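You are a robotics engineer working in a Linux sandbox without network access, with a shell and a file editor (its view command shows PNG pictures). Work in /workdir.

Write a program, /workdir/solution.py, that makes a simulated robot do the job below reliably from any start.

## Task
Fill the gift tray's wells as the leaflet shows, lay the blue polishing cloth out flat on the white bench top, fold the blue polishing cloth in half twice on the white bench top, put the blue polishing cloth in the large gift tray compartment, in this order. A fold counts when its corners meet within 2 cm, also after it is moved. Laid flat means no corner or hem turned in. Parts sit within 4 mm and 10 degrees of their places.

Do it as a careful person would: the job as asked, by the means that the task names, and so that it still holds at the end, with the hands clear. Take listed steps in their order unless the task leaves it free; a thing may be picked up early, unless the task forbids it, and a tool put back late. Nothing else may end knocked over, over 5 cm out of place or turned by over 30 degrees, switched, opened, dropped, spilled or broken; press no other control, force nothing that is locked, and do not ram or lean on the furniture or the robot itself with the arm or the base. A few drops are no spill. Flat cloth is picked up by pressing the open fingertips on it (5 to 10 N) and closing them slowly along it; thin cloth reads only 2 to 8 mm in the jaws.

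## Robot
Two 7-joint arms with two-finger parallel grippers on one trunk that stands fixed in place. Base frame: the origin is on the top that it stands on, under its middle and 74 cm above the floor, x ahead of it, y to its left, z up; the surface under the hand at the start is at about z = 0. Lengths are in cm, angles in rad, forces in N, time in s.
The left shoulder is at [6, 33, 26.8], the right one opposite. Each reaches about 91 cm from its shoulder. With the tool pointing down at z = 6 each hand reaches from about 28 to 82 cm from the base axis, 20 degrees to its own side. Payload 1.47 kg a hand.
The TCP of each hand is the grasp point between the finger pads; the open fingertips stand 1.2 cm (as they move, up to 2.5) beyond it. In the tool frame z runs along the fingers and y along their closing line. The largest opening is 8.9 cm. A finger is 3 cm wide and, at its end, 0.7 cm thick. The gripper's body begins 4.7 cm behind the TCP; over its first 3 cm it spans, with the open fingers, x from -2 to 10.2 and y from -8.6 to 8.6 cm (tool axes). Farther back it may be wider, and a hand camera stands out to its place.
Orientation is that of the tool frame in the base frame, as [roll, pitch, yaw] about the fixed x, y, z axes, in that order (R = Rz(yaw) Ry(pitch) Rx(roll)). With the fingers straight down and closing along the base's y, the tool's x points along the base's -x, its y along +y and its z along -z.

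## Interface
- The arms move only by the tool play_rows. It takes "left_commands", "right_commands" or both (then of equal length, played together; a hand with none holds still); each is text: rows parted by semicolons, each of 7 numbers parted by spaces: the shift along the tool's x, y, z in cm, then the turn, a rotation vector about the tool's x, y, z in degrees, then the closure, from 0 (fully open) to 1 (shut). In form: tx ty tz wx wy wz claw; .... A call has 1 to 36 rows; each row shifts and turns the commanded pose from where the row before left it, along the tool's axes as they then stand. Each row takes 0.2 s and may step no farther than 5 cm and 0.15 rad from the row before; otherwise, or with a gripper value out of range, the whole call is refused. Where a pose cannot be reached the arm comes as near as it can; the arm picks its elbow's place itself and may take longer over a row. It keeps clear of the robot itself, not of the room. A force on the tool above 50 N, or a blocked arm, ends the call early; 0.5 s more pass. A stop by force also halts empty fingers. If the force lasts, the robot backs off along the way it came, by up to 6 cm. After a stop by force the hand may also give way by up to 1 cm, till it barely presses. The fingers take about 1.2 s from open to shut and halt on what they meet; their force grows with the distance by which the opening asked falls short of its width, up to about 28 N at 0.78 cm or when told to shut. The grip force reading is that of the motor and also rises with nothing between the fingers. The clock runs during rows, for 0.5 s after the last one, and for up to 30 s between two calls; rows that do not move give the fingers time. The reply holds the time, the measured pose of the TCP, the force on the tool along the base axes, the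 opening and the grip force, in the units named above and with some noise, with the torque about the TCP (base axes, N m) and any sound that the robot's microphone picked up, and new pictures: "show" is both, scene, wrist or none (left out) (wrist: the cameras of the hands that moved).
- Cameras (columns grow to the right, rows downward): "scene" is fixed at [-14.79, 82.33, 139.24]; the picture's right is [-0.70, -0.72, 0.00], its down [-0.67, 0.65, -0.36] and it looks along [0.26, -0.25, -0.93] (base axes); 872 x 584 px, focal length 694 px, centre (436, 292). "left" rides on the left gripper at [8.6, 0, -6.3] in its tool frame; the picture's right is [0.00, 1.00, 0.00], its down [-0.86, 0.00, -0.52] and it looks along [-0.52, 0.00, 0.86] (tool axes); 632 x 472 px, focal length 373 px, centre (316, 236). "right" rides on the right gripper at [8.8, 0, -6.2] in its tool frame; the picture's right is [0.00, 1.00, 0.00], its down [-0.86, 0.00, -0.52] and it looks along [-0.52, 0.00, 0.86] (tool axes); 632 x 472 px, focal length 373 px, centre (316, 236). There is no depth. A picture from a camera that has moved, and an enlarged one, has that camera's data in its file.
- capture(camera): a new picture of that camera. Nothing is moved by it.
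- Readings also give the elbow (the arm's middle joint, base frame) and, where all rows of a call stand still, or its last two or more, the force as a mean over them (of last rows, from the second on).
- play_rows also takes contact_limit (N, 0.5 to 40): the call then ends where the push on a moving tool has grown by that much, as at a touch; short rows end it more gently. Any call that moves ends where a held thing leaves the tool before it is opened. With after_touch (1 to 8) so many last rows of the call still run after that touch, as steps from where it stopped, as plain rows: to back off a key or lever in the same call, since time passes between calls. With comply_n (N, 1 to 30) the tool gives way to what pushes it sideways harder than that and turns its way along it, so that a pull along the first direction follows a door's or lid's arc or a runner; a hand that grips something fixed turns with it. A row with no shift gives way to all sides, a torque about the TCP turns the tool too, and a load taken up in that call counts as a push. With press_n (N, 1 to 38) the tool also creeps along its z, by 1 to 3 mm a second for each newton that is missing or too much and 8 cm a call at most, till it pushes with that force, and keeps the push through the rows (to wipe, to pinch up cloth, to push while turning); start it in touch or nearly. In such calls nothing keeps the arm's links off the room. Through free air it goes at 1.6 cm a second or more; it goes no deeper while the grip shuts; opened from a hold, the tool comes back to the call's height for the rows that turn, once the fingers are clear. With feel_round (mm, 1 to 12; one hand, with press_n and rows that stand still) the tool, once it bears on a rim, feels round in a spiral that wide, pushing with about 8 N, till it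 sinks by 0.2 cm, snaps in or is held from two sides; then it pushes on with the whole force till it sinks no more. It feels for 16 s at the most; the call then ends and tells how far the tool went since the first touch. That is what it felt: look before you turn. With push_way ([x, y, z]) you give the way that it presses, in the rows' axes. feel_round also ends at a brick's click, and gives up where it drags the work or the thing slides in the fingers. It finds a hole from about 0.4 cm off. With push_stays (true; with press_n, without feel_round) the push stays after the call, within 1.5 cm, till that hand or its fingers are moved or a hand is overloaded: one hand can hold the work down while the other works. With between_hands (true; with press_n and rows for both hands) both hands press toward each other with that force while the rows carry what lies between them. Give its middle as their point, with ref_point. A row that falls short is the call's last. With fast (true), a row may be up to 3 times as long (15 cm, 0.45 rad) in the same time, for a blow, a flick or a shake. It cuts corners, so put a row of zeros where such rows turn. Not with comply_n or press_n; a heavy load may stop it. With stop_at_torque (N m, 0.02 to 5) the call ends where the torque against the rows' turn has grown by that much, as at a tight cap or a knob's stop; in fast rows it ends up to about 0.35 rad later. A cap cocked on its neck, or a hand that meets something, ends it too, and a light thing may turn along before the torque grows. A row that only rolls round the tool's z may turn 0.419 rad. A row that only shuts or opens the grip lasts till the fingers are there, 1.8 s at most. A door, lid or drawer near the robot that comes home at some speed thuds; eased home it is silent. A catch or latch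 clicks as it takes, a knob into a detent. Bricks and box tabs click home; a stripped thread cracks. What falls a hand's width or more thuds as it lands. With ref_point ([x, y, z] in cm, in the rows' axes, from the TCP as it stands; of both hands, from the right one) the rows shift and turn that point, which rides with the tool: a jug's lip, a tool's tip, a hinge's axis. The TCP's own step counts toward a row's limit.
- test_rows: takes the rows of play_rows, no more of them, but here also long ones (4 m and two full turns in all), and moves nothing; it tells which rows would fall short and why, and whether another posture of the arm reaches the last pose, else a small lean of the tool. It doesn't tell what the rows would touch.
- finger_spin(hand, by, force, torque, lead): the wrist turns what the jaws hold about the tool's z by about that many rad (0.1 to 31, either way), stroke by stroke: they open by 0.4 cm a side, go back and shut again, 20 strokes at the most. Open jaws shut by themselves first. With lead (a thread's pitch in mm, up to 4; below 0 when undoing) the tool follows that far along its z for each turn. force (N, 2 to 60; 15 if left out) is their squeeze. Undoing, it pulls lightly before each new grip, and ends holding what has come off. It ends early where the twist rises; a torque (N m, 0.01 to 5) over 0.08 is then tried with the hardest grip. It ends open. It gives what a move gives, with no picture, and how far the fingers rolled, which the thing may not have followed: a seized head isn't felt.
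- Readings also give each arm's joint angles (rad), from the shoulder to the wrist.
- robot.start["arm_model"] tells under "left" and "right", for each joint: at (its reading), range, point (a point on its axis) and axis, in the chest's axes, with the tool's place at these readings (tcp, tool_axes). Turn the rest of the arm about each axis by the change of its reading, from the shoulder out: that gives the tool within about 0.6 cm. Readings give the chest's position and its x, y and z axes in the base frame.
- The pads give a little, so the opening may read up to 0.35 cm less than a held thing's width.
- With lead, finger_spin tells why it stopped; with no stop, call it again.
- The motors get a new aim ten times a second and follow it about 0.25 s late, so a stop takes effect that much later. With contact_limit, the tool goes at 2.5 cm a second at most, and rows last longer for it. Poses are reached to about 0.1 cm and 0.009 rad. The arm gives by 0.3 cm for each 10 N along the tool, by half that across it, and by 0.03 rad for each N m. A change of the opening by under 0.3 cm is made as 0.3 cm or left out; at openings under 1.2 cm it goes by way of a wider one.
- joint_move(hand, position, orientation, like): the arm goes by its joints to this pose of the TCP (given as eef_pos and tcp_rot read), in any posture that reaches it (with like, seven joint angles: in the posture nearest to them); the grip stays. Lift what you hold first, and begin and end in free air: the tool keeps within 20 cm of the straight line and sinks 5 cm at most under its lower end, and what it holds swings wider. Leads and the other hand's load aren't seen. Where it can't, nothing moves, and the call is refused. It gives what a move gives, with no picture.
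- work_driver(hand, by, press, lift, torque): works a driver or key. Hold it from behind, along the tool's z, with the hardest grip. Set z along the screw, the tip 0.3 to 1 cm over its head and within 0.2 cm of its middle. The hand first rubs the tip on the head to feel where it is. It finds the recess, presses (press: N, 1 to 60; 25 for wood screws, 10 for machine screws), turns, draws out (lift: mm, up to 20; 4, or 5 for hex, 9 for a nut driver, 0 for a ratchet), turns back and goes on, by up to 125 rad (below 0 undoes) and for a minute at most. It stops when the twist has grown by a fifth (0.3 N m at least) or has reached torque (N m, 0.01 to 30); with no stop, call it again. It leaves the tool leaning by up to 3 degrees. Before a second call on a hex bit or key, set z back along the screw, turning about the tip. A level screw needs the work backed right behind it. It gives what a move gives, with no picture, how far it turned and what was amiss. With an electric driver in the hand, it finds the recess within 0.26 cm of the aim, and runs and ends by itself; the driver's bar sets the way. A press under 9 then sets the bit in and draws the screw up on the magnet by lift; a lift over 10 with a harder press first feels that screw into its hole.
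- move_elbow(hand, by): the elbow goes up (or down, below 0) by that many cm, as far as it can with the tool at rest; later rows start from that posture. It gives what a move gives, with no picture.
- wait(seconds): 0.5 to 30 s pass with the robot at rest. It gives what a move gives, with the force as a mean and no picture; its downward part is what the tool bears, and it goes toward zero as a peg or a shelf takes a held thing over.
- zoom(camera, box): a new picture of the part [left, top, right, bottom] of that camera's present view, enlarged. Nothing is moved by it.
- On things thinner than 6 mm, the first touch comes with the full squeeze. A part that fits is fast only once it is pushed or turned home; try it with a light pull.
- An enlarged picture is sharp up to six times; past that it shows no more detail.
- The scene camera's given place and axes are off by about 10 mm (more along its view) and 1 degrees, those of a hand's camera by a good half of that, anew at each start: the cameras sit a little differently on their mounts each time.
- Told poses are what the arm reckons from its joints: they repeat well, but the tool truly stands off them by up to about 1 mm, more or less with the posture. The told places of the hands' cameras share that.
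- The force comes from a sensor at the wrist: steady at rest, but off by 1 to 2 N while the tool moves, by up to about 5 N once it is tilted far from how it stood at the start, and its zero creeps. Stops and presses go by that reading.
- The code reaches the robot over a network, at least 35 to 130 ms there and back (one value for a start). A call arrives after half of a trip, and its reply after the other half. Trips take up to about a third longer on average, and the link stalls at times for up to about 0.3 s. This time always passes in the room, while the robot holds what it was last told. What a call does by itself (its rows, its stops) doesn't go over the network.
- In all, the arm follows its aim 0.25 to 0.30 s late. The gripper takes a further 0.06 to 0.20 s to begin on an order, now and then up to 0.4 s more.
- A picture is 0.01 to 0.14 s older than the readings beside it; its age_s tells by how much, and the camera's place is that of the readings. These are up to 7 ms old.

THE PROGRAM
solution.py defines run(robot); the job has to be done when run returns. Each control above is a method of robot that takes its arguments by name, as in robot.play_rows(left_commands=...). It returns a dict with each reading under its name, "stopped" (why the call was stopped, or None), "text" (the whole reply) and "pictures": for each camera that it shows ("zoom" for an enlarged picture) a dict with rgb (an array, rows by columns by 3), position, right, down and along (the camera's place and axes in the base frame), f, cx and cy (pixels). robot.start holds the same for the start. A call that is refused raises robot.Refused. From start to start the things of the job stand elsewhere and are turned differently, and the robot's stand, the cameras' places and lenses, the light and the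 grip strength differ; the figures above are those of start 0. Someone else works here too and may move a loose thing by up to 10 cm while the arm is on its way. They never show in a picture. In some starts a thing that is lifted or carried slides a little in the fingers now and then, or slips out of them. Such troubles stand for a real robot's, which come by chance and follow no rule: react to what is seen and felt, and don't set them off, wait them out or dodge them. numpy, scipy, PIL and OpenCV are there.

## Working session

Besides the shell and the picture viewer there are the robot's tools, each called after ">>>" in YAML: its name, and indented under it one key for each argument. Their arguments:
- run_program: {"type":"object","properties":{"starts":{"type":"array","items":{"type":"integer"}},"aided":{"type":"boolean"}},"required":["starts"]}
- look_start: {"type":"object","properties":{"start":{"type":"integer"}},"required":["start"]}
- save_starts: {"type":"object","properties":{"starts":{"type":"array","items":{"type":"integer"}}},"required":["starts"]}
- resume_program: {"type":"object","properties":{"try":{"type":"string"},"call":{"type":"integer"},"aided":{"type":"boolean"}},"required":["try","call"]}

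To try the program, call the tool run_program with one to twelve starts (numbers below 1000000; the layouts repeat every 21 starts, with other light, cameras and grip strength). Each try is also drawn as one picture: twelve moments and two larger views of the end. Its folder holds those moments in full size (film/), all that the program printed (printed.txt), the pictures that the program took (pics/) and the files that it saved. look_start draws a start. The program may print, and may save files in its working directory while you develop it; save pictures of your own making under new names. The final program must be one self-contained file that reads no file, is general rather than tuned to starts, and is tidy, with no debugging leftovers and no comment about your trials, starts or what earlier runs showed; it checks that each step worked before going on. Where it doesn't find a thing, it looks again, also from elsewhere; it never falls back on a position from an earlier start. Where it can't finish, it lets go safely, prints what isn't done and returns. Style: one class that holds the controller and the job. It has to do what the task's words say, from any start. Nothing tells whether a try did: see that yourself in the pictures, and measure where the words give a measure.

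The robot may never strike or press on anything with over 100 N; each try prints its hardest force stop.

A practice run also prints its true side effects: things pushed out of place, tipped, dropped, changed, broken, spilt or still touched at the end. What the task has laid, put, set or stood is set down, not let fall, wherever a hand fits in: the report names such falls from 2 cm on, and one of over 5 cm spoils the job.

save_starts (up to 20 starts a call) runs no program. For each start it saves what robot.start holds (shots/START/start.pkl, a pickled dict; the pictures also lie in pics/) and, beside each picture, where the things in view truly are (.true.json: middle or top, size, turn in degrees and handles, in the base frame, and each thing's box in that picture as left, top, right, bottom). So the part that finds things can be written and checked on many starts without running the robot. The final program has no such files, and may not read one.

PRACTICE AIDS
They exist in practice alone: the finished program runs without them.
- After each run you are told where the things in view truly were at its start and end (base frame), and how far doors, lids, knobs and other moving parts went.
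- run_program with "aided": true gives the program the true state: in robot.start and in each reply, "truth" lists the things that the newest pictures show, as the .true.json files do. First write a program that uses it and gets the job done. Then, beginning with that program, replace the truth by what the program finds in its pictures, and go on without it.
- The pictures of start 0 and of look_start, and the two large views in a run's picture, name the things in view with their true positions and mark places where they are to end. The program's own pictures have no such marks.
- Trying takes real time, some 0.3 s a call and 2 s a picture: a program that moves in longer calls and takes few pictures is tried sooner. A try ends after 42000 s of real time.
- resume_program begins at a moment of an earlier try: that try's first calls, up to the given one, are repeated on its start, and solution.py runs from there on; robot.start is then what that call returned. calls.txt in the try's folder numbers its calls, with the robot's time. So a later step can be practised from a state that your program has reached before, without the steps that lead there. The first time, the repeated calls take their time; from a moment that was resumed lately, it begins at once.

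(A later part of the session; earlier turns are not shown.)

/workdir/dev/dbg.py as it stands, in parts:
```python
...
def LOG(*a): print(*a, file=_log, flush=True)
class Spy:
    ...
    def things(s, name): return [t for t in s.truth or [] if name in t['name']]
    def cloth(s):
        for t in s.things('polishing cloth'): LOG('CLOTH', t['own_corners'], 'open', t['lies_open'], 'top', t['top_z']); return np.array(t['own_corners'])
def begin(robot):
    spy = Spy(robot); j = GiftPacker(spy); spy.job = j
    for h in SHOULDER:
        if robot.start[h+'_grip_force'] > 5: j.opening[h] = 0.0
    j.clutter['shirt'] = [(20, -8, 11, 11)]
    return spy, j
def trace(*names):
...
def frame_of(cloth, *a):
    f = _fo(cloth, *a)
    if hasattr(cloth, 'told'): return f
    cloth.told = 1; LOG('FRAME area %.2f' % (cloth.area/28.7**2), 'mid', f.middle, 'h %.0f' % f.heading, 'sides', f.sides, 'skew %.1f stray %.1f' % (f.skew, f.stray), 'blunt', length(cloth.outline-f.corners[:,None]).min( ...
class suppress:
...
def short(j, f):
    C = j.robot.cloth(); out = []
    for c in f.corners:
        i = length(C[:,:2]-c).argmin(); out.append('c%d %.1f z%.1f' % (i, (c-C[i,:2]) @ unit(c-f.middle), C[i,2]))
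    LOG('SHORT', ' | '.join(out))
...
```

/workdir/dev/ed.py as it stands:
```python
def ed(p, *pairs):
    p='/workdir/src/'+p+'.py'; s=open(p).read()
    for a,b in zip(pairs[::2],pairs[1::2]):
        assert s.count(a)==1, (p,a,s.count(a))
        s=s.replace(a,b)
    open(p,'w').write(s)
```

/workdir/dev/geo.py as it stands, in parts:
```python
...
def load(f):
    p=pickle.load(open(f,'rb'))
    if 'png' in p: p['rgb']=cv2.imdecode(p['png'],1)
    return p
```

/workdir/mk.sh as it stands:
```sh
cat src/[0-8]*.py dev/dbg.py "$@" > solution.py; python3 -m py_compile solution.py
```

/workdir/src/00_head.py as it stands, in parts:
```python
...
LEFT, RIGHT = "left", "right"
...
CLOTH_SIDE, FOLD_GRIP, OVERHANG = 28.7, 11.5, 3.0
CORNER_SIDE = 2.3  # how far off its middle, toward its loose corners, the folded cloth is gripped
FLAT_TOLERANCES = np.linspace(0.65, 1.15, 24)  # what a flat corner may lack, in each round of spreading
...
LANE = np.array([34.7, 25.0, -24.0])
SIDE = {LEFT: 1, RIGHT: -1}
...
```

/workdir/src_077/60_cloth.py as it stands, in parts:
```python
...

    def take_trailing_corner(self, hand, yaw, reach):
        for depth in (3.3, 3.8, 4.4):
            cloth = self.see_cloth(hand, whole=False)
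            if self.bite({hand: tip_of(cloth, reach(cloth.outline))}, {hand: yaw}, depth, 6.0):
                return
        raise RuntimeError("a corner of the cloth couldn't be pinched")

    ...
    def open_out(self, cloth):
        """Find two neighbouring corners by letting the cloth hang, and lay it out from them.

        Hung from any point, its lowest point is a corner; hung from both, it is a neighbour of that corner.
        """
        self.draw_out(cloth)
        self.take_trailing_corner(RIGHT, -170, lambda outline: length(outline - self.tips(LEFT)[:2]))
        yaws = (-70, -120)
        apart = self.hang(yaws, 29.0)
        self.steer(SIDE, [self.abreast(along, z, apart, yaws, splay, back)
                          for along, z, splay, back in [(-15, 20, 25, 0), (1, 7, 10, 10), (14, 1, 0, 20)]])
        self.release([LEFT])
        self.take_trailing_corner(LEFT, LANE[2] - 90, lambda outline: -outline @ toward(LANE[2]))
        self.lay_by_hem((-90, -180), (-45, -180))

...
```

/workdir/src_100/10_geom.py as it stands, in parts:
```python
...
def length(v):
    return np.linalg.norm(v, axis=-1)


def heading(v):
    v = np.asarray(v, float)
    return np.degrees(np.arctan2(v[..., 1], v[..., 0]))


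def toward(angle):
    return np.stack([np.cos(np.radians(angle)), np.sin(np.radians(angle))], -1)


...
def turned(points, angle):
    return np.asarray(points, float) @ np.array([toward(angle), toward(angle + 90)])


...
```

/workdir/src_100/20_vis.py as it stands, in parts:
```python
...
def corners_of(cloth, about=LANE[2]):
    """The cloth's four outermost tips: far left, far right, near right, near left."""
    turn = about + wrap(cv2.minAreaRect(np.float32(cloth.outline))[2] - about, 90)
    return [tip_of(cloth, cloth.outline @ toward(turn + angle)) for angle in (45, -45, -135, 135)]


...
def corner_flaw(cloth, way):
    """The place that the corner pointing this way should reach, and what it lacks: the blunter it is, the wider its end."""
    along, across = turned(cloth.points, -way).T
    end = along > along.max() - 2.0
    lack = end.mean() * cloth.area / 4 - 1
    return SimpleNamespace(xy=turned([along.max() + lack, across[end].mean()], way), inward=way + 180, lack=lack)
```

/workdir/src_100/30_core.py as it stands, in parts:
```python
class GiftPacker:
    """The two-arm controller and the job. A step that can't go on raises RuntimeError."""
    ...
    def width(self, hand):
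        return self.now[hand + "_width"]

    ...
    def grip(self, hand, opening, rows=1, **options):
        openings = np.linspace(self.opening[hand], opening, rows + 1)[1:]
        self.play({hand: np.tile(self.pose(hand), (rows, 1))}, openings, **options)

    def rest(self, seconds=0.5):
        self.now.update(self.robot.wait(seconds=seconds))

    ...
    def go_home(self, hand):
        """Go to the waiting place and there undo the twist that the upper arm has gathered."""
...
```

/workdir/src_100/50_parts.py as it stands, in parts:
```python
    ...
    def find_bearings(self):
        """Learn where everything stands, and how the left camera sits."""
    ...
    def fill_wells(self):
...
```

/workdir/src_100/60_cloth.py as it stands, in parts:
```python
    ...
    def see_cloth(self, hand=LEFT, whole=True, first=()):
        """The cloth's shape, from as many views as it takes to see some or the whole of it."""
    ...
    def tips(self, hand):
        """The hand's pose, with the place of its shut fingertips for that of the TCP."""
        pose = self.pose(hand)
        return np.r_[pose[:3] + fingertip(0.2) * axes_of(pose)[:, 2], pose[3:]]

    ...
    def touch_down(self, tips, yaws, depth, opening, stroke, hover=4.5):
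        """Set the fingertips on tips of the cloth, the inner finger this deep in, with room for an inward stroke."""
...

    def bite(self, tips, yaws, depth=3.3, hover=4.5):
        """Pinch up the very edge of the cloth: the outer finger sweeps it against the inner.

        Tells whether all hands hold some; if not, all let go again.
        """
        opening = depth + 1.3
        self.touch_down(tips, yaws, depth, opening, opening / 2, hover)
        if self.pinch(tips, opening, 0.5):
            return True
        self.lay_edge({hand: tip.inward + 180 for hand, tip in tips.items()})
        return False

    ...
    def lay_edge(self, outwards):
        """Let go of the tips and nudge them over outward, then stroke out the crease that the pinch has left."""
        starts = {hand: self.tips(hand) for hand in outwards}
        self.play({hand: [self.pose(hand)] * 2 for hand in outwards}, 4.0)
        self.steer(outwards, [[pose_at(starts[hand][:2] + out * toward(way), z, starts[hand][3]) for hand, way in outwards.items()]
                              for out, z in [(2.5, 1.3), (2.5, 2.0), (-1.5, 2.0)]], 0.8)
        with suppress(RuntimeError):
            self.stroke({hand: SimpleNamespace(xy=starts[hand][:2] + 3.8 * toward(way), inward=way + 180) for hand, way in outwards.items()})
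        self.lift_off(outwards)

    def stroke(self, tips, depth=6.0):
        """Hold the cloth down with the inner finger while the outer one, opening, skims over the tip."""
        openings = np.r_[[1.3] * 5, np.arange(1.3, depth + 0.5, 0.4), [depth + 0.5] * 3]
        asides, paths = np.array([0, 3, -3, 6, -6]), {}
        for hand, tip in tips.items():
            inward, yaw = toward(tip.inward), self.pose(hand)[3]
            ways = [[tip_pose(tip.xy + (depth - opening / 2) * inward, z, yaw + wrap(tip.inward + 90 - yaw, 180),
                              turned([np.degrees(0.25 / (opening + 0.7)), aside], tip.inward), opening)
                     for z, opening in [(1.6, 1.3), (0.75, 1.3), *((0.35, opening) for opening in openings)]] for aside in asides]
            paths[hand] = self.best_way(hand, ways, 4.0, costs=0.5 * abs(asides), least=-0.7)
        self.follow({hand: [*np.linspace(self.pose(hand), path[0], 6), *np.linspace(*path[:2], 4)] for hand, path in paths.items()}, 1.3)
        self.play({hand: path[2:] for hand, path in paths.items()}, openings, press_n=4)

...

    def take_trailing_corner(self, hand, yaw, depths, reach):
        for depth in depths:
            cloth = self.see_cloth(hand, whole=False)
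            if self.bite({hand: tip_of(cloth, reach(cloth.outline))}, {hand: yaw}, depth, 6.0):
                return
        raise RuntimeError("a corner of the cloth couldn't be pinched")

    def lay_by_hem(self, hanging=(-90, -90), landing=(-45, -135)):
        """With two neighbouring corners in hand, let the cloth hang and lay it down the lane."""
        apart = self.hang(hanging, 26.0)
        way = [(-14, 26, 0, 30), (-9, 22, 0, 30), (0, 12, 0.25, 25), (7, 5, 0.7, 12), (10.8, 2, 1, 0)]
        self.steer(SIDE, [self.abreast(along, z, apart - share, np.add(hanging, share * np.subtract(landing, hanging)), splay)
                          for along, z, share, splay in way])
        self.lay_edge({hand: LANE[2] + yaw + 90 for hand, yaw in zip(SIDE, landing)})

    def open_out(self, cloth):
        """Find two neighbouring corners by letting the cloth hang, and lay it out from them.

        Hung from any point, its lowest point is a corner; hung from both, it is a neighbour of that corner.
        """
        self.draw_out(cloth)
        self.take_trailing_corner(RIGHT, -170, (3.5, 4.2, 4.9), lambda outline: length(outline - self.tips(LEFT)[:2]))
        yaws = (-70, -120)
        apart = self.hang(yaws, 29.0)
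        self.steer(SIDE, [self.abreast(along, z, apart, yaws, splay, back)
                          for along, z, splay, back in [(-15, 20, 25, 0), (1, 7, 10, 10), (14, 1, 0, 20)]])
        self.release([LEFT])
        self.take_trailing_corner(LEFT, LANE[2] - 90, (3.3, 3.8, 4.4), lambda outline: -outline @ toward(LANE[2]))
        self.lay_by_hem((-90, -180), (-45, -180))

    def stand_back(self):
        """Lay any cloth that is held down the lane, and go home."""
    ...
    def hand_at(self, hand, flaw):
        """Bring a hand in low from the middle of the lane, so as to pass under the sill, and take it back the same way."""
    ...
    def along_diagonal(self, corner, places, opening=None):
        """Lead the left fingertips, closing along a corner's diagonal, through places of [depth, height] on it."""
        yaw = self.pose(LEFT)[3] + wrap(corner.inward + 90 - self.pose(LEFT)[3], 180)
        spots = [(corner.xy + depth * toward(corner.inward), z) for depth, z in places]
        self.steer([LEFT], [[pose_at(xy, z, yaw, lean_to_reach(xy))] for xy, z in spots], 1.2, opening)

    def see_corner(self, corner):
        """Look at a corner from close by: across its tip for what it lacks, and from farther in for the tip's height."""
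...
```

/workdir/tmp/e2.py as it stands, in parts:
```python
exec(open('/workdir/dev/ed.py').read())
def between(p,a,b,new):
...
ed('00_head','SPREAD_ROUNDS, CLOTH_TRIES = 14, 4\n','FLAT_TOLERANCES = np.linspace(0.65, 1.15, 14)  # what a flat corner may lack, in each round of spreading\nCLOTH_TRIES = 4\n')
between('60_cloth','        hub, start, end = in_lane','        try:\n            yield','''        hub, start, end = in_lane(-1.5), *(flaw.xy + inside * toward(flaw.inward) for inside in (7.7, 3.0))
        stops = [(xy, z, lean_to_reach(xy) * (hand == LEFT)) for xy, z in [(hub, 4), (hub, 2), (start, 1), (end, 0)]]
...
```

View /workdir/tmp/a.png

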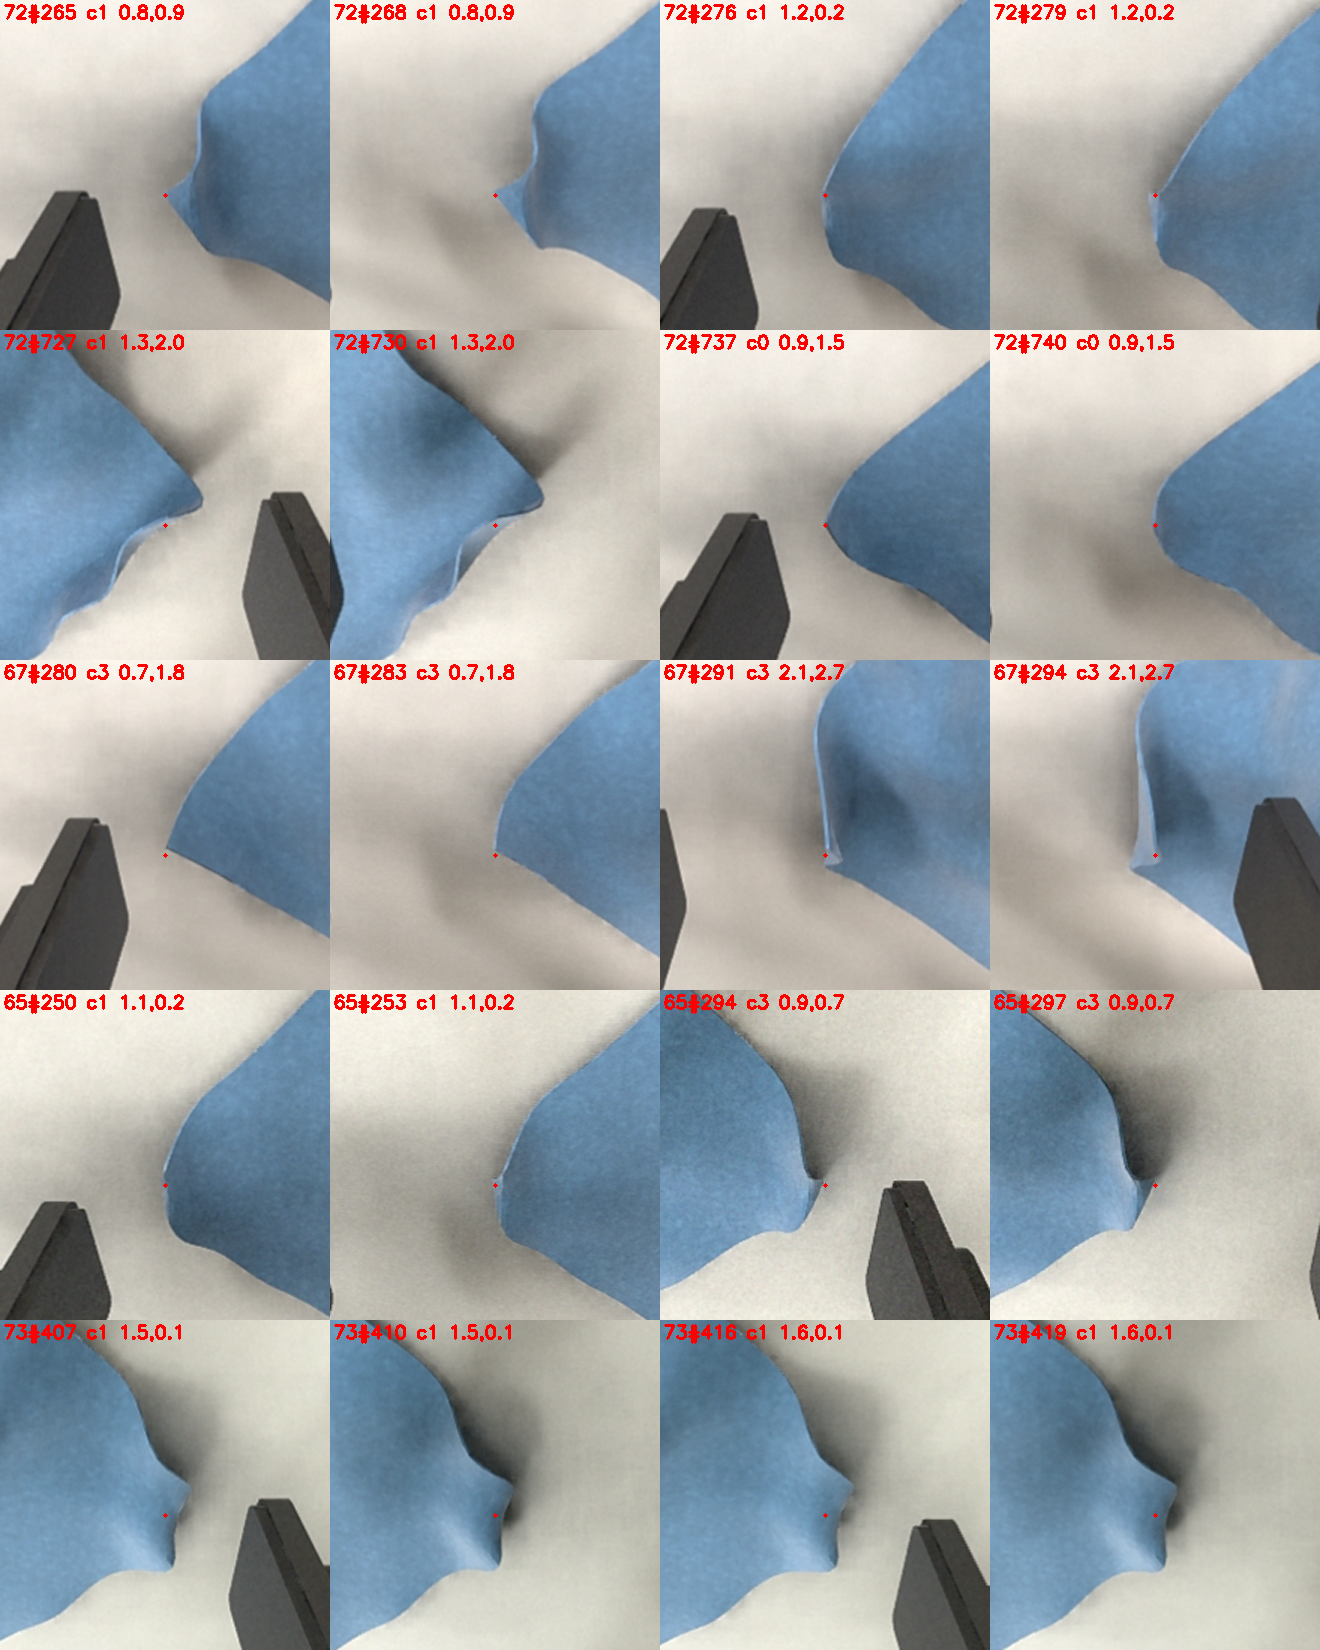

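```bash
cd /workdir && cat dev/ed.py && cp -r src src_101 && python3 - <<'E'
exec(open('dev/ed.py').read())
ed('60_cloth',
 "def bite(self, tips, yaws, depth=3.3, hover=4.5):", "def bite(self, tips, yaws, deeper=0.0, hover=4.5):",
 "        opening = depth + 1.3\n        self.touch_down(tips, yaws, depth, opening", "        opening = BITE + deeper + 1.3\n        self.touch_down(tips, yaws, BITE + deeper, opening",
 "self.stroke({hand: SimpleNamespace(xy=starts[hand][:2] + 3.8 * toward(way), inward=way + 180) for hand, way in outwards.items()})",
 "self.stroke({hand: SimpleNamespace(xy=starts[hand][:2] + (BITE + 0.5) * toward(way), inward=way + 180)\n                         for hand, way in outwards.items()}, min(BITE + 2.7, 8.3))",
 "def stroke(self, tips, depth=6.0):", "def stroke(self, tips, depth):",
 "    def take_trailing_corner(self, hand, yaw, depths, reach):\n        for depth in depths:", "    def take_trailing_corner(self, hand, yaw, reach):\n        for deeper in (0.0, 0.6, 1.2):",
 "{hand: yaw}, depth, 6.0)", "{hand: yaw}, deeper, 6.0)",
 "-170, (3.5, 4.2, 4.9), lambda", "-170, lambda",
 "LANE[2] - 90, (3.3, 3.8, 4.4), lambda", "LANE[2] - 90, lambda",
 "way = [(-14, 26, 0, 30), (-9, 22, 0, 30), (0, 12, 0.25, 25), (7, 5, 0.7, 12), (10.8, 2, 1, 0)]",
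 "less = 0.7 * (BITE - 3.3)\n        way = [(-14, 26 - less, 0, 30), (-9, 22 - less, 0, 30), (0, 12 - less, 0.25, 25), (7 - less, 5, 0.7, 12), (10.8 - less, 2, 1, 0)]")
ed('00_head', "CORNER_SIDE =", "BITE = 4.3  # how much of a corner goes between the fingers\nCORNER_SIDE =")
E
cat > dev/e46.py <<'E'
exec_ = None
def truth(j):
    j.robot.capture(camera=LEFT); t = j.robot.things('polishing cloth'); return np.array(t[0]['own_corners']) if t else None
def tipinfo(j, tag, spots):
    t = j.robot.things('polishing cloth')
    if not t: return
    C = np.array(t[0]['own_corners'])
    for h, sp in spots.items():
        t = j.tips(h); i = length(C[:,:2]-t[:2]).argmin(); d = turned(C[i,:2]-t[:2], -sp.inward)
        LOG('TIP', tag, h[0], f'c{i}', 'w %.2f' % j.width(h), 'in %.1f lat %.1f z %.1f' % (*d, C[i,2]))
_p = GiftPacker.pinch
def pinch(j, spots, opening, sweep):
    tipinfo(j, 'pre', spots); r = _p(j, spots, opening, sweep)
    j.robot.capture(camera=list(spots)[0])
    tipinfo(j, 'post', spots); return r
GiftPacker.pinch = pinch
def relay(j, cloth):
    corners = {}
    for hand, tip in zip(SIDE, corners_of(cloth)[:1:-1]):
        f = corner_flaw(cloth, tip.inward+180); f.xy = f.xy + (f.lack - np.clip(f.lack, 0, 1.0))*toward(f.inward); corners[hand] = f
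    LOG('RELAY', BITE, *['%.1f' % c.lack for c in corners.values()])
    if j.bite(corners, {hand: LANE[2] - 90 - 45 * SIDE[hand] for hand in SIDE}): j.lay_by_hem()
def iron(j, corner):
    with suppress(RuntimeError), j.hand_at(LEFT, corner):
        corner = j.see_corner(corner)
        def tell(tag):
            C = truth(j); i = length(C[:,:2]-corner.xy).argmin(); d = turned(C[i,:2]-corner.xy, -corner.inward); LOG('IRON', tag, f'c{i}', 'in %.1f lat %.1f z %.1f' % (*d, C[i,2]))
        tell('before')
        for secs in (0.5, 30):
            j.along_diagonal(corner, [(5.5, 2.3)] * 3, 0.3)
            j.along_diagonal(corner, [(5.5, 0.5), (1.5, 0.45)])
            j.grip(LEFT, 0.3, 8, press_n=25, push_stays=True); j.rest(secs); tell('under')
            j.along_diagonal(corner, [(1.5, 2.3), (4, 2.3)]); j.rest(); tell(str(secs))
        j.rest(20); tell('later')
@guarded
def run(robot):
    global BITE
    import os; print(os.getcwd())
    s, j = begin(robot); j.clutter = {}; trace('hang', 'bite')
    try: k = int(os.getcwd().split('start')[-1])
    except ValueError: k = int(robot.start['pictures']['scene']['rgb'].sum())
    BITE = [4.3, 5.1, 6.0][k % 3]; print('D', BITE)
    j.find_bearings()
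    with suppress(RuntimeError): j.fill_wells()
    j.go_home(LEFT); del j.clutter['cloth']; LOG('FILLED'); n = 0
    for k in range(8):
        j.stand_back(); cloth = j.see_cloth(); c = corners_of(cloth); f = frame_of(cloth)
        if cloth.area > 0.85*CLOTH_SIDE**2: short(j, f)
        if n == 5 or k == 7: break
        with suppress(RuntimeError):
            if cloth.area > 0.49 * CLOTH_SIDE ** 2 and length(c[2].xy - c[3].xy) > 18: n += 1; relay(j, cloth)
            else: j.open_out(cloth)
    if cloth.area > 0.85*CLOTH_SIDE**2:
        C = s.cloth()
        for turn in (-45, -135, 45, 135):
            corner = corner_flaw(cloth, heading(c[0].xy - c[1].xy) + turn)
            if length(C[:,:2]-corner.xy).argmin() % 2: iron(j, corner)
        j.stand_back()
    j.robot.capture(camera=RIGHT)
E
sh mk.sh dev/e46.py; python3 - <<'E'
import pickle,glob
print([(int(d.split('/')[1]), int(pickle.load(open(d,'rb'))['pictures']['scene']['rgb'].sum())%3) for d in sorted(glob.glob('shots/*/start.pkl'))])
E
```

```text
def ed(p, *pairs):
    p='/workdir/src/'+p+'.py'; s=open(p).read()
    for a,b in zip(pairs[::2],pairs[1::2]):
        assert s.count(a)==1, (p,a,s.count(a))
        s=s.replace(a,b)
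    open(p,'w').write(s)
[(0, 2), (1, 1), (10, 2), (11, 1), (12, 2), (13, 2), (14, 0), (15, 2), (16, 1), (17, 0), (18, 1), (19, 1), (2, 1), (20, 0), (21, 1), (22, 2), (23, 0), (24, 2), (25, 1), (26, 2), (27, 0), (28, 0), (29, 0), (3, 1), (30, 1), (31, 2), (32, 2), (33, 0), (34, 1), (35, 0), (36, 0), (37, 1), (38, 0), (39, 2), (4, 0), (5, 2), (6, 0), (7, 0), (8, 2), (9, 2)]
```

>>> run_program:
  starts: [14,17,4,6,1,11,16,3,0,10,12,5]
  aided: true

```text
start 14: the program ran to its end; ended at 918 s after 431 calls; force stops 0; side effects: none; picture: runs/102_start14/film.png
truly, at the start (base frame, cm): gift tray middle [14.9, 71.1, 1.1], turned -92.0 degrees; napkin ring middle [36.1, 49.4, 1.4], turned -109.0 degrees; thimble middle [30.4, 24.3, 1.4], turned -89.0 degrees; napkin ring middle [36.3, 67.4, 1.4], turned -83.0 degrees; pill pot middle [30.4, 31.7, 1.6], turned -124.0 degrees; polish phial middle [35.7, 58.0, 2.6], turned -80.0 degrees; brooch mount middle [3.9, 86.7, 1.3], turned -104.0 degrees; blue polishing cloth middle [19.5, 44.7, 1.6], its own corners [[13.7, 49.4, 0.1], [9.6, 43.4, 1.0], [29.2, 41.0, 0.1], [22.7, 53.4, 0.1]], 26% lying open; white bench top top [29.6, 19.2, 0.0], turned -90.0 degrees; large gift tray compartment top [8.7, 71.3, 0.4], turned -92.0 degrees; yellow t-shirt middle [19.9, -7.1, 3.2], its own corners (two of the hem, then the upper outer ends) [[12.0, -7.5, 0.1], [19.2, -6.7, 0.1], [24.8, -16.9, 0.1], [14.4, 0.6, 0.1]], the middle of its top edge [28.3, -9.3, 0.5], 20% lying open
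truly, at the end (base frame, cm): gift tray middle [15.0, 71.0, 1.1], turned -92.0 degrees; brooch mount middle [27.6, 64.2, 1.8], turned -92.0 degrees; blue polishing cloth middle [34.2, 26.4, 0.3], its own corners [[16.3, 19.1, 0.1], [29.4, 41.5, 0.1], [51.3, 32.8, 2.0], [40.5, 7.6, 1.8]], 92% lying open; white bench top top [29.6, 19.2, 0.0], turned -90.0 degrees; yellow t-shirt middle [19.9, -7.1, 3.2], its own corners (two of the hem, then the upper outer ends) [[12.0, -7.5, 0.1], [19.2, -6.7, 0.1], [24.8, -16.9, 0.1], [14.4, 0.6, 0.1]], the middle of its top edge [28.3, -9.3, 0.5], 20% lying open; leaflet middle [51.6, 63.0, 13.3], turned -90.0 degrees
/workdir/runs/102_start14
D 6.0

start 17: the program ran to its end; ended at 821 s after 377 calls; force stops 1, the hardest at 58 N; side effects: none; picture: runs/102_start17/film.png
truly, at the start (base frame, cm): gift tray middle [15.7, 77.0, 1.1], turned -93.0 degrees; napkin ring middle [45.7, 46.1, 1.4], turned -96.0 degrees; thimble middle [33.4, 24.6, 1.4], turned -91.0 degrees; napkin ring middle [30.7, 56.6, 1.4], turned -63.0 degrees; pill pot middle [37.7, 43.9, 1.6], turned -99.0 degrees; polish phial middle [39.3, 59.9, 2.6], turned -77.0 degrees; brooch mount middle [25.5, 94.2, 1.3], turned -112.0 degrees; blue polishing cloth middle [19.5, 44.7, 1.6], its own corners [[13.6, 49.4, 0.1], [9.6, 43.4, 1.0], [29.2, 41.0, 0.1], [22.7, 53.4, 0.1]], 26% lying open; white bench top top [29.6, 19.2, 0.0], turned -90.0 degrees; large gift tray compartment top [9.5, 77.3, 0.4], turned -93.0 degrees; yellow t-shirt middle [19.9, -7.1, 3.2], its own corners (two of the hem, then the upper outer ends) [[12.0, -7.5, 0.1], [19.2, -6.7, 0.1], [24.8, -16.9, 0.1], [14.4, 0.6, 0.1]], the middle of its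 top edge [28.3, -9.3, 0.5], 20% lying open
truly, at the end (base frame, cm): gift tray middle [15.8, 77.0, 1.1], turned -93.0 degrees; napkin ring middle [22.0, 70.4, 1.9], turned -95.0 degrees; thimble middle [22.3, 76.7, 1.9], turned -106.0 degrees; napkin ring middle [22.7, 83.0, 1.9], turned -77.0 degrees; pill pot middle [28.8, 82.7, 2.1], turned 156.0 degrees; polish phial middle [28.5, 76.4, 3.1], turned -77.0 degrees; brooch mount middle [28.2, 69.9, 1.8], turned -93.0 degrees; blue polishing cloth middle [34.7, 27.7, 0.3], its own corners [[21.2, 16.9, 0.5], [27.5, 41.5, 0.1], [52.6, 37.2, 1.8], [40.7, 13.4, 1.5]], 88% lying open; large gift tray compartment top [9.5, 77.3, 0.4], turned -93.0 degrees; yellow t-shirt middle [19.9, -7.1, 3.2], its own corners (two of the hem, then the upper outer ends) [[12.0, -7.5, 0.1], [19.2, -6.7, 0.1], [24.8, -16.9, 0.1], [14.4, 0.6, 0.1]], the middle of its top edge [28.3, -9.3, 0.5], 20% lying open; leaflet middle [52.6, 74.1, 13.3], turned -91.0 degrees
/workdir/runs/102_start17
D 6.0

start 4: the program ran to its end; ended at 1133 s after 503 calls; force stops 2, the hardest at 66 N; side effects: none; picture: runs/102_start4/film.png
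truly, at the start (base frame, cm): gift tray middle [17.0, 79.8, 1.1], turned -86.0 degrees; napkin ring middle [31.5, 54.1, 1.4], turned -62.0 degrees; thimble middle [26.7, 22.9, 1.4], turned -83.0 degrees; napkin ring middle [27.5, 64.3, 1.4], turned -63.0 degrees; pill pot middle [44.6, 34.2, 1.6], turned -109.0 degrees; polish phial middle [37.8, 55.9, 2.6], turned -105.0 degrees; brooch mount middle [9.8, 95.5, 1.3], turned -82.0 degrees; blue polishing cloth middle [19.5, 44.7, 1.6], its own corners [[13.7, 49.4, 0.1], [9.6, 43.4, 1.0], [29.2, 41.0, 0.1], [22.7, 53.4, 0.1]], 26% lying open; white bench top top [29.6, 19.2, 0.0], turned -90.0 degrees; large gift tray compartment top [10.7, 79.3, 0.4], turned -86.0 degrees; yellow t-shirt middle [19.9, -7.1, 3.2], its own corners (two of the hem, then the upper outer ends) [[12.0, -7.5, 0.1], [19.2, -6.7, 0.1], [24.8, -16.9, 0.1], [14.4, 0.6, 0.1]], the middle of its top edge [28.3, -9.3, 0.5], 20% lying open
truly, at the end (base frame, cm): gift tray middle [17.0, 79.7, 1.1], turned -86.0 degrees; blue polishing cloth middle [34.3, 27.9, 0.2], its own corners [[52.9, 34.3, 1.0], [28.2, 43.3, 0.1], [18.2, 19.4, 0.1], [40.9, 10.6, 0.1]], 93% lying open; white bench top top [29.6, 19.2, 0.0], turned -90.0 degrees; large gift tray compartment top [10.7, 79.2, 0.4], turned -86.0 degrees; yellow t-shirt middle [19.9, -7.1, 3.2], its own corners (two of the hem, then the upper outer ends) [[12.0, -7.5, 0.1], [19.2, -6.7, 0.1], [24.8, -16.9, 0.1], [14.4, 0.6, 0.1]], the middle of its top edge [28.3, -9.3, 0.5], 20% lying open; leaflet middle [52.6, 62.2, 13.3], turned -88.0 degrees
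/workdir/runs/102_start4
D 5.1

start 6: the program ran to its end; ended at 818 s after 383 calls; force stops 1, the hardest at 58 N; side effects: none; picture: runs/102_start6/film.png
truly, at the start (base frame, cm): gift tray middle [14.4, 67.2, 1.1], turned -78.0 degrees; napkin ring middle [37.0, 52.8, 1.4], turned -93.0 degrees; thimble middle [31.0, 26.9, 1.4], turned -69.0 degrees; napkin ring middle [36.8, 63.3, 1.4], turned -87.0 degrees; pill pot middle [43.8, 41.3, 1.6], turned -58.0 degrees; polish phial middle [31.4, 50.9, 2.6], turned -102.0 degrees; brooch mount middle [2.7, 91.4, 1.3], turned -71.0 degrees; blue polishing cloth middle [19.5, 44.7, 1.6], its own corners [[13.6, 49.4, 0.1], [9.6, 43.4, 1.0], [29.2, 41.0, 0.1], [22.7, 53.4, 0.1]], 26% lying open; white bench top top [29.6, 19.2, 0.0], turned -90.0 degrees; large gift tray compartment top [8.3, 65.9, 0.4], turned -78.0 degrees; yellow t-shirt middle [19.9, -7.1, 3.2], its own corners (two of the hem, then the upper outer ends) [[12.0, -7.5, 0.1], [19.2, -6.7, 0.1], [24.8, -16.9, 0.1], [14.4, 0.6, 0.1]], the middle of its top edge [28.3, -9.3, 0.5], 20% lying open; leaflet middle [51.3, 68.9, 13.3], turned -90.0 degrees
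truly, at the end (base frame, cm): gift tray middle [14.5, 67.2, 1.1], turned -78.0 degrees; napkin ring middle [19.7, 74.9, 1.9], turned -93.0 degrees; thimble middle [21.0, 68.6, 1.9], turned -49.0 degrees; napkin ring middle [22.3, 62.3, 1.9], turned -86.0 degrees; pill pot middle [25.6, 76.1, 2.1], turned -119.0 degrees; polish phial middle [26.9, 69.9, 3.1], turned -102.0 degrees; brooch mount middle [28.3, 63.5, 1.8], turned -78.0 degrees; blue polishing cloth middle [33.3, 26.2, 0.2], its own corners [[17.1, 17.2, 0.2], [40.6, 8.8, 1.1], [52.4, 33.9, 0.1], [28.3, 40.5, 0.1]], 96% lying open; white bench top top [29.6, 19.2, 0.0], turned -90.0 degrees; large gift tray compartment top [8.4, 65.9, 0.4], turned -78.0 degrees; yellow t-shirt middle [19.9, -7.1, 3.2], its own corners (two of the hem, then the upper outer ends) [[12.0, -7.5, 0.1], [19.2, -6.7, 0.1], [24.8, -16.9, 0.1], [14.4, 0.6, 0.1]], the middle of its top edge [28.3, -9.3, 0.5], 20% lying open; leaflet middle [51.3, 68.9, 13.3], turned -90.0 degrees
/workdir/runs/102_start6
D 4.3

start 1: the program ran to its end; ended at 611 s after 314 calls; force stops 0; side effects: none; picture: runs/102_start1/film.png
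truly, at the start (base frame, cm): gift tray middle [14.2, 76.0, 1.1], turned -89.0 degrees; napkin ring middle [31.1, 48.4, 1.4], turned -72.0 degrees; thimble middle [28.2, 27.5, 1.4], turned -91.0 degrees; napkin ring middle [27.9, 58.0, 1.4], turned -84.0 degrees; pill pot middle [35.2, 41.5, 1.6], turned -100.0 degrees; polish phial middle [37.7, 49.7, 2.6], turned -80.0 degrees; brooch mount middle [17.9, 93.6, 1.3], turned -98.0 degrees; blue polishing cloth middle [19.5, 44.7, 1.6], its own corners [[13.6, 49.4, 0.1], [9.6, 43.4, 1.0], [29.2, 41.0, 0.1], [22.7, 53.4, 0.1]], 26% lying open; white bench top top [29.6, 19.2, 0.0], turned -90.0 degrees; large gift tray compartment top [8.0, 75.9, 0.4], turned -89.0 degrees; yellow t-shirt middle [19.9, -7.1, 3.2], its own corners (two of the hem, then the upper outer ends) [[12.0, -7.5, 0.1], [19.2, -6.7, 0.1], [24.8, -16.9, 0.1], [14.4, 0.6, 0.1]], the middle of its top edge [28.3, -9.3, 0.5], 20% lying open
truly, at the end (base frame, cm): gift tray middle [14.2, 76.0, 1.1], turned -89.0 degrees; napkin ring middle [31.1, 48.4, 1.4], turned -72.0 degrees; thimble middle [28.2, 27.5, 1.4], turned -91.0 degrees; napkin ring middle [27.9, 58.0, 1.4], turned -84.0 degrees; pill pot middle [35.2, 41.5, 1.6], turned -100.0 degrees; polish phial middle [31.4, 59.9, 1.3], turned -132.0 degrees; blue polishing cloth middle [41.6, 25.8, 1.4], its own corners [[39.6, 20.1, 4.5], [50.2, 32.3, 1.2], [43.8, 20.7, 0.6], [40.6, 23.0, 0.1]], 24% lying open; white bench top top [29.6, 19.2, 0.0], turned -90.0 degrees; yellow t-shirt middle [19.9, -7.1, 3.2], its own corners (two of the hem, then the upper outer ends) [[12.0, -7.5, 0.1], [19.2, -6.7, 0.1], [24.8, -16.9, 0.1], [14.4, 0.6, 0.1]], the middle of its top edge [28.3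, -9.3, 0.5], 20% lying open; leaflet middle [52.2, 75.8, 13.3], turned -93.0 degrees
/workdir/runs/102_start1
D 5.1

start 11: the program ran to its end; ended at 796 s after 379 calls; force stops 2, the hardest at 63 N; side effects: none; picture: runs/102_start11/film.png
truly, at the start (base frame, cm): gift tray middle [15.0, 78.2, 1.1], turned -91.0 degrees; napkin ring middle [26.8, 54.3, 1.4], turned -104.0 degrees; napkin ring middle [35.7, 69.5, 1.4], turned -110.0 degrees; pill pot middle [29.1, 33.1, 1.6], turned -98.0 degrees; polish phial middle [34.8, 62.6, 2.6], turned -94.0 degrees; brooch mount middle [25.1, 95.2, 1.3], turned -101.0 degrees; blue polishing cloth middle [19.5, 44.7, 1.6], its own corners [[13.7, 49.4, 0.1], [9.6, 43.4, 1.0], [29.2, 41.0, 0.1], [22.7, 53.4, 0.1]], 26% lying open; white bench top top [29.6, 19.2, 0.0], turned -90.0 degrees; large gift tray compartment top [8.7, 78.4, 0.4], turned -91.0 degrees; yellow t-shirt middle [19.9, -7.1, 3.2], its own corners (two of the hem, then the upper outer ends) [[12.0, -7.5, 0.1], [19.2, -6.7, 0.1], [24.8, -16.9, 0.1], [14.4, 0.6, 0.1]], the middle of its top edge [28.3, -9.3, 0.5], 20% lying open
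truly, at the end (base frame, cm): gift tray middle [15.0, 78.2, 1.1], turned -91.0 degrees; blue polishing cloth middle [34.7, 25.9, 0.2], its own corners [[18.2, 16.5, 0.2], [28.9, 39.6, 0.3], [53.1, 34.5, 0.1], [41.6, 8.7, 2.4]], 93% lying open; white bench top top [29.6, 19.2, 0.0], turned -90.0 degrees; yellow t-shirt middle [19.9, -7.1, 3.2], its own corners (two of the hem, then the upper outer ends) [[12.0, -7.5, 0.1], [19.2, -6.7, 0.1], [24.8, -16.9, 0.1], [14.4, 0.6, 0.1]], the middle of its top edge [28.3, -9.3, 0.5], 20% lying open; leaflet middle [52.1, 68.8, 13.3], turned -87.0 degrees
/workdir/runs/102_start11
D 6.0

start 16: the program ran to its end; ended at 823 s after 377 calls; force stops 0; side effects: none; picture: runs/102_start16/film.png
truly, at the start (base frame, cm): gift tray middle [16.3, 73.0, 1.1], turned -93.0 degrees; napkin ring middle [37.4, 50.3, 1.4], turned -74.0 degrees; thimble middle [35.0, 39.5, 1.4], turned -111.0 degrees; napkin ring middle [25.9, 58.0, 1.4], turned -98.0 degrees; pill pot middle [29.4, 51.1, 1.6], turned -95.0 degrees; polish phial middle [38.1, 60.3, 2.6], turned -76.0 degrees; brooch mount middle [20.4, 88.4, 1.3], turned -129.0 degrees; blue polishing cloth middle [19.5, 44.7, 1.6], its own corners [[13.6, 49.4, 0.1], [9.6, 43.4, 1.0], [29.2, 41.0, 0.1], [22.7, 53.4, 0.1]], 26% lying open; white bench top top [29.6, 19.2, 0.0], turned -90.0 degrees; large gift tray compartment top [10.0, 73.3, 0.4], turned -93.0 degrees; yellow t-shirt middle [19.9, -7.1, 3.2], its own corners (two of the hem, then the upper outer ends) [[12.0, -7.5, 0.1], [19.2, -6.7, 0.1], [24.8, -16.9, 0.1], [14.4, 0.6, 0.1]], the middle of its top edge [28.3, -9.3, 0.5], 20% lying open
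truly, at the end (base frame, cm): gift tray middle [16.3, 72.8, 1.1], turned -93.0 degrees; brooch mount middle [28.6, 65.8, 1.8], turned -93.0 degrees; blue polishing cloth middle [32.8, 27.2, 0.2], its own corners [[14.2, 19.6, 0.1], [40.3, 8.9, 0.8], [51.7, 34.4, 1.6], [25.8, 44.9, 0.1]], 97% lying open; white bench top top [29.6, 19.2, 0.0], turned -90.0 degrees; yellow t-shirt middle [19.9, -7.1, 3.2], its own corners (two of the hem, then the upper outer ends) [[12.0, -7.5, 0.1], [19.2, -6.7, 0.1], [24.8, -16.9, 0.1], [14.4, 0.6, 0.1]], the middle of its top edge [28.3, -9.3, 0.5], 20% lying open; leaflet middle [51.7, 71.3, 13.3], turned -92.0 degrees
/workdir/runs/102_start16
D 5.1

start 3: the program ran to its end; ended at 848 s after 390 calls; force stops 0; side effects: none; picture: runs/102_start3/film.png
truly, at the start (base frame, cm): gift tray middle [24.7, 80.4, 1.1], turned -92.0 degrees; napkin ring middle [38.3, 51.7, 1.4], turned -97.0 degrees; thimble middle [38.3, 28.3, 1.4], turned -91.0 degrees; napkin ring middle [34.8, 64.2, 1.4], turned -72.0 degrees; pill pot middle [27.7, 32.5, 1.6], turned -110.0 degrees; polish phial middle [28.1, 52.6, 2.6], turned -91.0 degrees; brooch mount middle [4.1, 95.1, 1.3], turned -110.0 degrees; blue polishing cloth middle [19.5, 44.7, 1.6], its own corners [[13.6, 49.4, 0.1], [9.6, 43.4, 1.0], [29.2, 41.0, 0.1], [22.7, 53.4, 0.1]], 26% lying open; white bench top top [29.6, 19.2, 0.0], turned -90.0 degrees; large gift tray compartment top [18.5, 80.6, 0.4], turned -92.0 degrees; yellow t-shirt middle [19.9, -7.1, 3.2], its own corners (two of the hem, then the upper outer ends) [[12.0, -7.5, 0.1], [19.2, -6.7, 0.1], [24.8, -16.9, 0.1], [14.4, 0.6, 0.1]], the middle of its top edge [28.3, -9.3,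 0.5], 20% lying open
truly, at the end (base frame, cm): gift tray middle [24.8, 80.4, 1.1], turned -92.0 degrees; napkin ring middle [31.1, 73.7, 1.9], turned -127.0 degrees; thimble middle [31.4, 80.2, 1.9], turned -106.0 degrees; napkin ring middle [31.6, 86.5, 1.9], turned -87.0 degrees; pill pot middle [37.6, 86.4, 2.1], turned -96.0 degrees; polish phial middle [37.4, 79.9, 3.1], turned -90.0 degrees; brooch mount middle [37.3, 73.6, 1.8], turned -92.0 degrees; blue polishing cloth middle [35.1, 23.6, 0.2], its own corners [[15.6, 15.9, 0.1], [27.4, 42.3, 0.1], [53.4, 31.2, 2.2], [41.8, 5.0, 1.7]], 97% lying open; large gift tray compartment top [18.5, 80.6, 0.4], turned -92.0 degrees; yellow t-shirt middle [19.9, -7.1, 3.2], its own corners (two of the hem, then the upper outer ends) [[12.0, -7.5, 0.1], [19.2, -6.7, 0.1], [24.8, -16.9, 0.1], [14.4, 0.6, 0.1]], the middle of its top edge [28.3, -9.3, 0.5], 20% lying open; leaflet middle [53.0, 70.0, 13.3], turned -90.0 degrees
/workdir/runs/102_start3
D 4.3

start 0: the program ran to its end; ended at 1026 s after 461 calls; force stops 0; side effects: none; picture: runs/102_start0/film.png
truly, at the start (base frame, cm): gift tray middle [23.1, 80.3, 1.1], turned -88.0 degrees; napkin ring middle [45.9, 43.6, 1.4], turned -110.0 degrees; thimble middle [36.8, 26.2, 1.4], turned -66.0 degrees; napkin ring middle [30.1, 62.7, 1.4], turned -126.0 degrees; pill pot middle [29.4, 32.3, 1.6], turned -116.0 degrees; polish phial middle [34.5, 46.4, 2.6], turned -54.0 degrees; brooch mount middle [10.3, 95.4, 1.3], turned -62.0 degrees; blue polishing cloth middle [19.5, 44.7, 1.6], its own corners [[13.7, 49.4, 0.1], [9.6, 43.4, 1.0], [29.2, 41.0, 0.1], [22.7, 53.4, 0.1]], 26% lying open; white bench top top [29.6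, 19.2, 0.0], turned -90.0 degrees; large gift tray compartment top [16.8, 80.1, 0.4], turned -88.0 degrees; yellow t-shirt middle [19.9, -7.1, 3.2], its own corners (two of the hem, then the upper outer ends) [[12.0, -7.5, 0.1], [19.2, -6.7, 0.1], [24.8, -16.9, 0.1], [14.4, 0.6, 0.1]], the middle of its top edge [28.3, -9.3, 0.5], 20% lying open
truly, at the end (base frame, cm): gift tray middle [23.1, 80.3, 1.1], turned -88.0 degrees; napkin ring middle [29.9, 74.1, 1.9], turned -105.0 degrees; thimble middle [29.7, 80.5, 1.9], turned -108.0 degrees; napkin ring middle [29.5, 87.0, 1.9], turned -144.0 degrees; pill pot middle [35.5, 87.2, 2.1], turned -115.0 degrees; polish phial middle [35.8, 80.8, 3.1], turned -54.0 degrees; brooch mount middle [36.0, 74.4, 1.8], turned -88.0 degrees; blue polishing cloth middle [31.9, 27.6, 0.3], its own corners [[50.6, 35.5, 0.1], [27.6, 43.6, 0.2], [17.8, 18.2, 0.6], [39.0, 9.4, 0.4]], 89% lying open; large gift tray compartment top [16.8, 80.1, 0.4], turned -88.0 degrees; yellow t-shirt middle [19.9, -7.1, 3.2], its own corners (two of the hem, then the upper outer ends) [[12.0, -7.5, 0.1], [19.2, -6.7, 0.1], [24.8, -16.9, 0.1], [14.4, 0.6, 0.1]], the middle of its top edge [28.3, -9.3, 0.5], 20% lying open; leaflet middle [52.0, 72.0, 13.3], turned -88.0 degrees
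/workdir/runs/102_start0
D 4.3

start 10: the program ran to its end; ended at 835 s after 382 calls; force stops 0; side effects: none; picture: runs/102_start10/film.png
truly, at the start (base frame, cm): gift tray middle [24.9, 80.3, 1.1], turned -89.0 degrees; napkin ring middle [33.2, 41.3, 1.4], turned -97.0 degrees; thimble middle [40.9, 29.3, 1.4], turned -88.0 degrees; napkin ring middle [31.5, 56.0, 1.4], turned -83.0 degrees; pill pot middle [44.9, 37.1, 1.6], turned -89.0 degrees; polish phial middle [38.7, 61.1, 2.6], turned -83.0 degrees; brooch mount middle [12.9, 96.8, 1.3], turned -71.0 degrees; blue polishing cloth middle [19.5, 44.7, 1.6], its own corners [[13.6, 49.4, 0.1], [9.6, 43.4, 1.0], [29.2, 41.0, 0.1], [22.7, 53.4, 0.1]], 26% lying open; white bench top top [29.6, 19.2, 0.0], turned -90.0 degrees; large gift tray compartment top [18.6, 80.2, 0.4], turned -89.0 degrees; yellow t-shirt middle [19.9, -7.1, 3.2], its own corners (two of the hem, then the upper outer ends) [[12.0, -7.5, 0.1], [19.2, -6.7, 0.1], [24.8, -16.9, 0.1], [14.4, 0.6, 0.1]], the middle of its top edge [28.3, -9.3, 0.5], 20% lying open
truly, at the end (base frame, cm): gift tray middle [24.9, 80.2, 1.1], turned -89.0 degrees; brooch mount middle [37.6, 74.0, 1.8], turned -90.0 degrees; blue polishing cloth middle [37.1, 19.5, 0.2], its own corners [[18.8, 10.7, 0.1], [29.7, 37.4, 0.1], [51.3, 28.5, 2.0], [41.6, 6.3, 1.5]], 88% lying open; white bench top top [29.6, 19.2, 0.0], turned -90.0 degrees; yellow t-shirt middle [19.9, -7.1, 3.2], its own corners (two of the hem, then the upper outer ends) [[12.0, -7.5, 0.1], [19.2, -6.7, 0.1], [24.8, -16.9, 0.1], [14.4, 0.6, 0.1]], the middle of its top edge [28.3, -9.3, 0.5], 20% lying open; leaflet middle [53.1, 67.6, 13.3],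 turned -89.0 degrees
/workdir/runs/102_start10
D 5.1

start 12: the program ran to its end; ended at 836 s after 379 calls; force stops 0; side effects: none; picture: runs/102_start12/film.png
truly, at the start (base frame, cm): gift tray middle [14.8, 70.1, 1.1], turned -89.0 degrees; napkin ring middle [46.3, 39.4, 1.4], turned -96.0 degrees; thimble middle [34.2, 31.3, 1.4], turned -99.0 degrees; napkin ring middle [29.3, 53.7, 1.4], turned -64.0 degrees; pill pot middle [37.3, 43.7, 1.6], turned -57.0 degrees; polish phial middle [38.7, 61.4, 2.6], turned -96.0 degrees; brooch mount middle [22.2, 87.4, 1.3], turned -58.0 degrees; blue polishing cloth middle [19.5, 44.7, 1.6], its own corners [[13.6, 49.4, 0.1], [9.6, 43.4, 1.0], [29.2, 41.0, 0.1], [22.7, 53.4, 0.1]], 26% lying open; white bench top top [29.6, 19.2, 0.0], turned -90.0 degrees; large gift tray compartment top [8.5, 70.0, 0.4], turned -89.0 degrees; yellow t-shirt middle [19.9, -7.1, 3.2], its own corners (two of the hem, then the upper outer ends) [[12.0, -7.5, 0.1], [19.2, -6.7, 0.1], [24.8, -16.9, 0.1], [14.4, 0.6, 0.1]], the middle of its top edge [28.3, -9.3, 0.5], 20% lying open
truly, at the end (base frame, cm): gift tray middle [14.8, 70.1, 1.1], turned -89.0 degrees; brooch mount middle [27.6, 63.8, 1.8], turned -90.0 degrees; blue polishing cloth middle [34.1, 24.7, 0.2], its own corners [[15.1, 17.3, 0.8], [41.0, 6.9, 1.9], [53.1, 32.5, 0.9], [26.3, 43.4, 0.5]], 99% lying open; white bench top top [29.6, 19.2, 0.0], turned -90.0 degrees; yellow t-shirt middle [19.9, -7.1, 3.2], its own corners (two of the hem, then the upper outer ends) [[12.0, -7.5, 0.1], [19.2, -6.7, 0.1], [24.8, -16.9, 0.1], [14.4, 0.6, 0.1]], the middle of its top edge [28.3, -9.3, 0.5], 20% lying open; leaflet middle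 [52.6, 72.6, 13.3], turned -91.0 degrees
/workdir/runs/102_start12
D 4.3

start 5: the program ran to its end; ended at 913 s after 408 calls; force stops 0; side effects: none; picture: runs/102_start5/film.png
truly, at the start (base frame, cm): gift tray middle [13.6, 73.7, 1.1], turned -96.0 degrees; napkin ring middle [33.0, 42.6, 1.4], turned -74.0 degrees; thimble middle [39.7, 36.6, 1.4], turned -113.0 degrees; napkin ring middle [36.8, 64.6, 1.4], turned -93.0 degrees; pill pot middle [42.6, 31.7, 1.6], turned -91.0 degrees; polish phial middle [36.3, 50.4, 2.6], turned -119.0 degrees; brooch mount middle [20.8, 93.0, 1.3], turned -80.0 degrees; blue polishing cloth middle [19.5, 44.7, 1.6], its own corners [[13.7, 49.4, 0.1], [9.6, 43.4, 1.0], [29.2, 41.0, 0.1], [22.7, 53.4, 0.1]], 26% lying open; white bench top top [29.6, 19.2, 0.0], turned -90.0 degrees; large gift tray compartment top [7.4, 74.4, 0.4], turned -96.0 degrees; yellow t-shirt middle [19.9, -7.1, 3.2], its own corners (two of the hem, then the upper outer ends) [[12.0, -7.5, 0.1], [19.2, -6.7, 0.1], [24.8, -16.9, 0.1], [14.4, 0.6, 0.1]], the middle of its top edge [28.3, -9.3, 0.5], 20% lying open
truly, at the end (base frame, cm): gift tray middle [13.6, 73.7, 1.1], turned -96.0 degrees; napkin ring middle [20.9, 79.4, 1.9], turned -72.0 degrees; thimble middle [20.2, 73.0, 1.9], turned -128.0 degrees; napkin ring middle [19.6, 66.6, 1.9], turned -87.0 degrees; pill pot middle [27.0, 78.7, 2.1], turned 134.0 degrees; polish phial middle [26.3, 72.4, 3.1], turned -118.0 degrees; brooch mount middle [25.5, 66.0, 1.8], turned -96.0 degrees; blue polishing cloth middle [32.8, 28.3, 0.2], its own corners [[16.7, 19.4, 0.5], [26.0, 42.9, 0.1], [51.8, 36.3, 1.5], [40.4, 10.5, 1.5]], 92% lying open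; white bench top top [29.6, 19.2, 0.0], turned -90.0 degrees; large gift tray compartment top [7.4, 74.4, 0.4], turned -96.0 degrees; yellow t-shirt middle [19.9, -7.1, 3.2], its own corners (two of the hem, then the upper outer ends) [[12.0, -7.5, 0.1], [19.2, -6.7, 0.1], [24.8, -16.9, 0.1], [14.4, 0.6, 0.1]], the middle of its top edge [28.3, -9.3, 0.5], 20% lying open; leaflet middle [50.5, 73.5, 13.3], turned -90.0 degrees
/workdir/runs/102_start5
D 6.0
```

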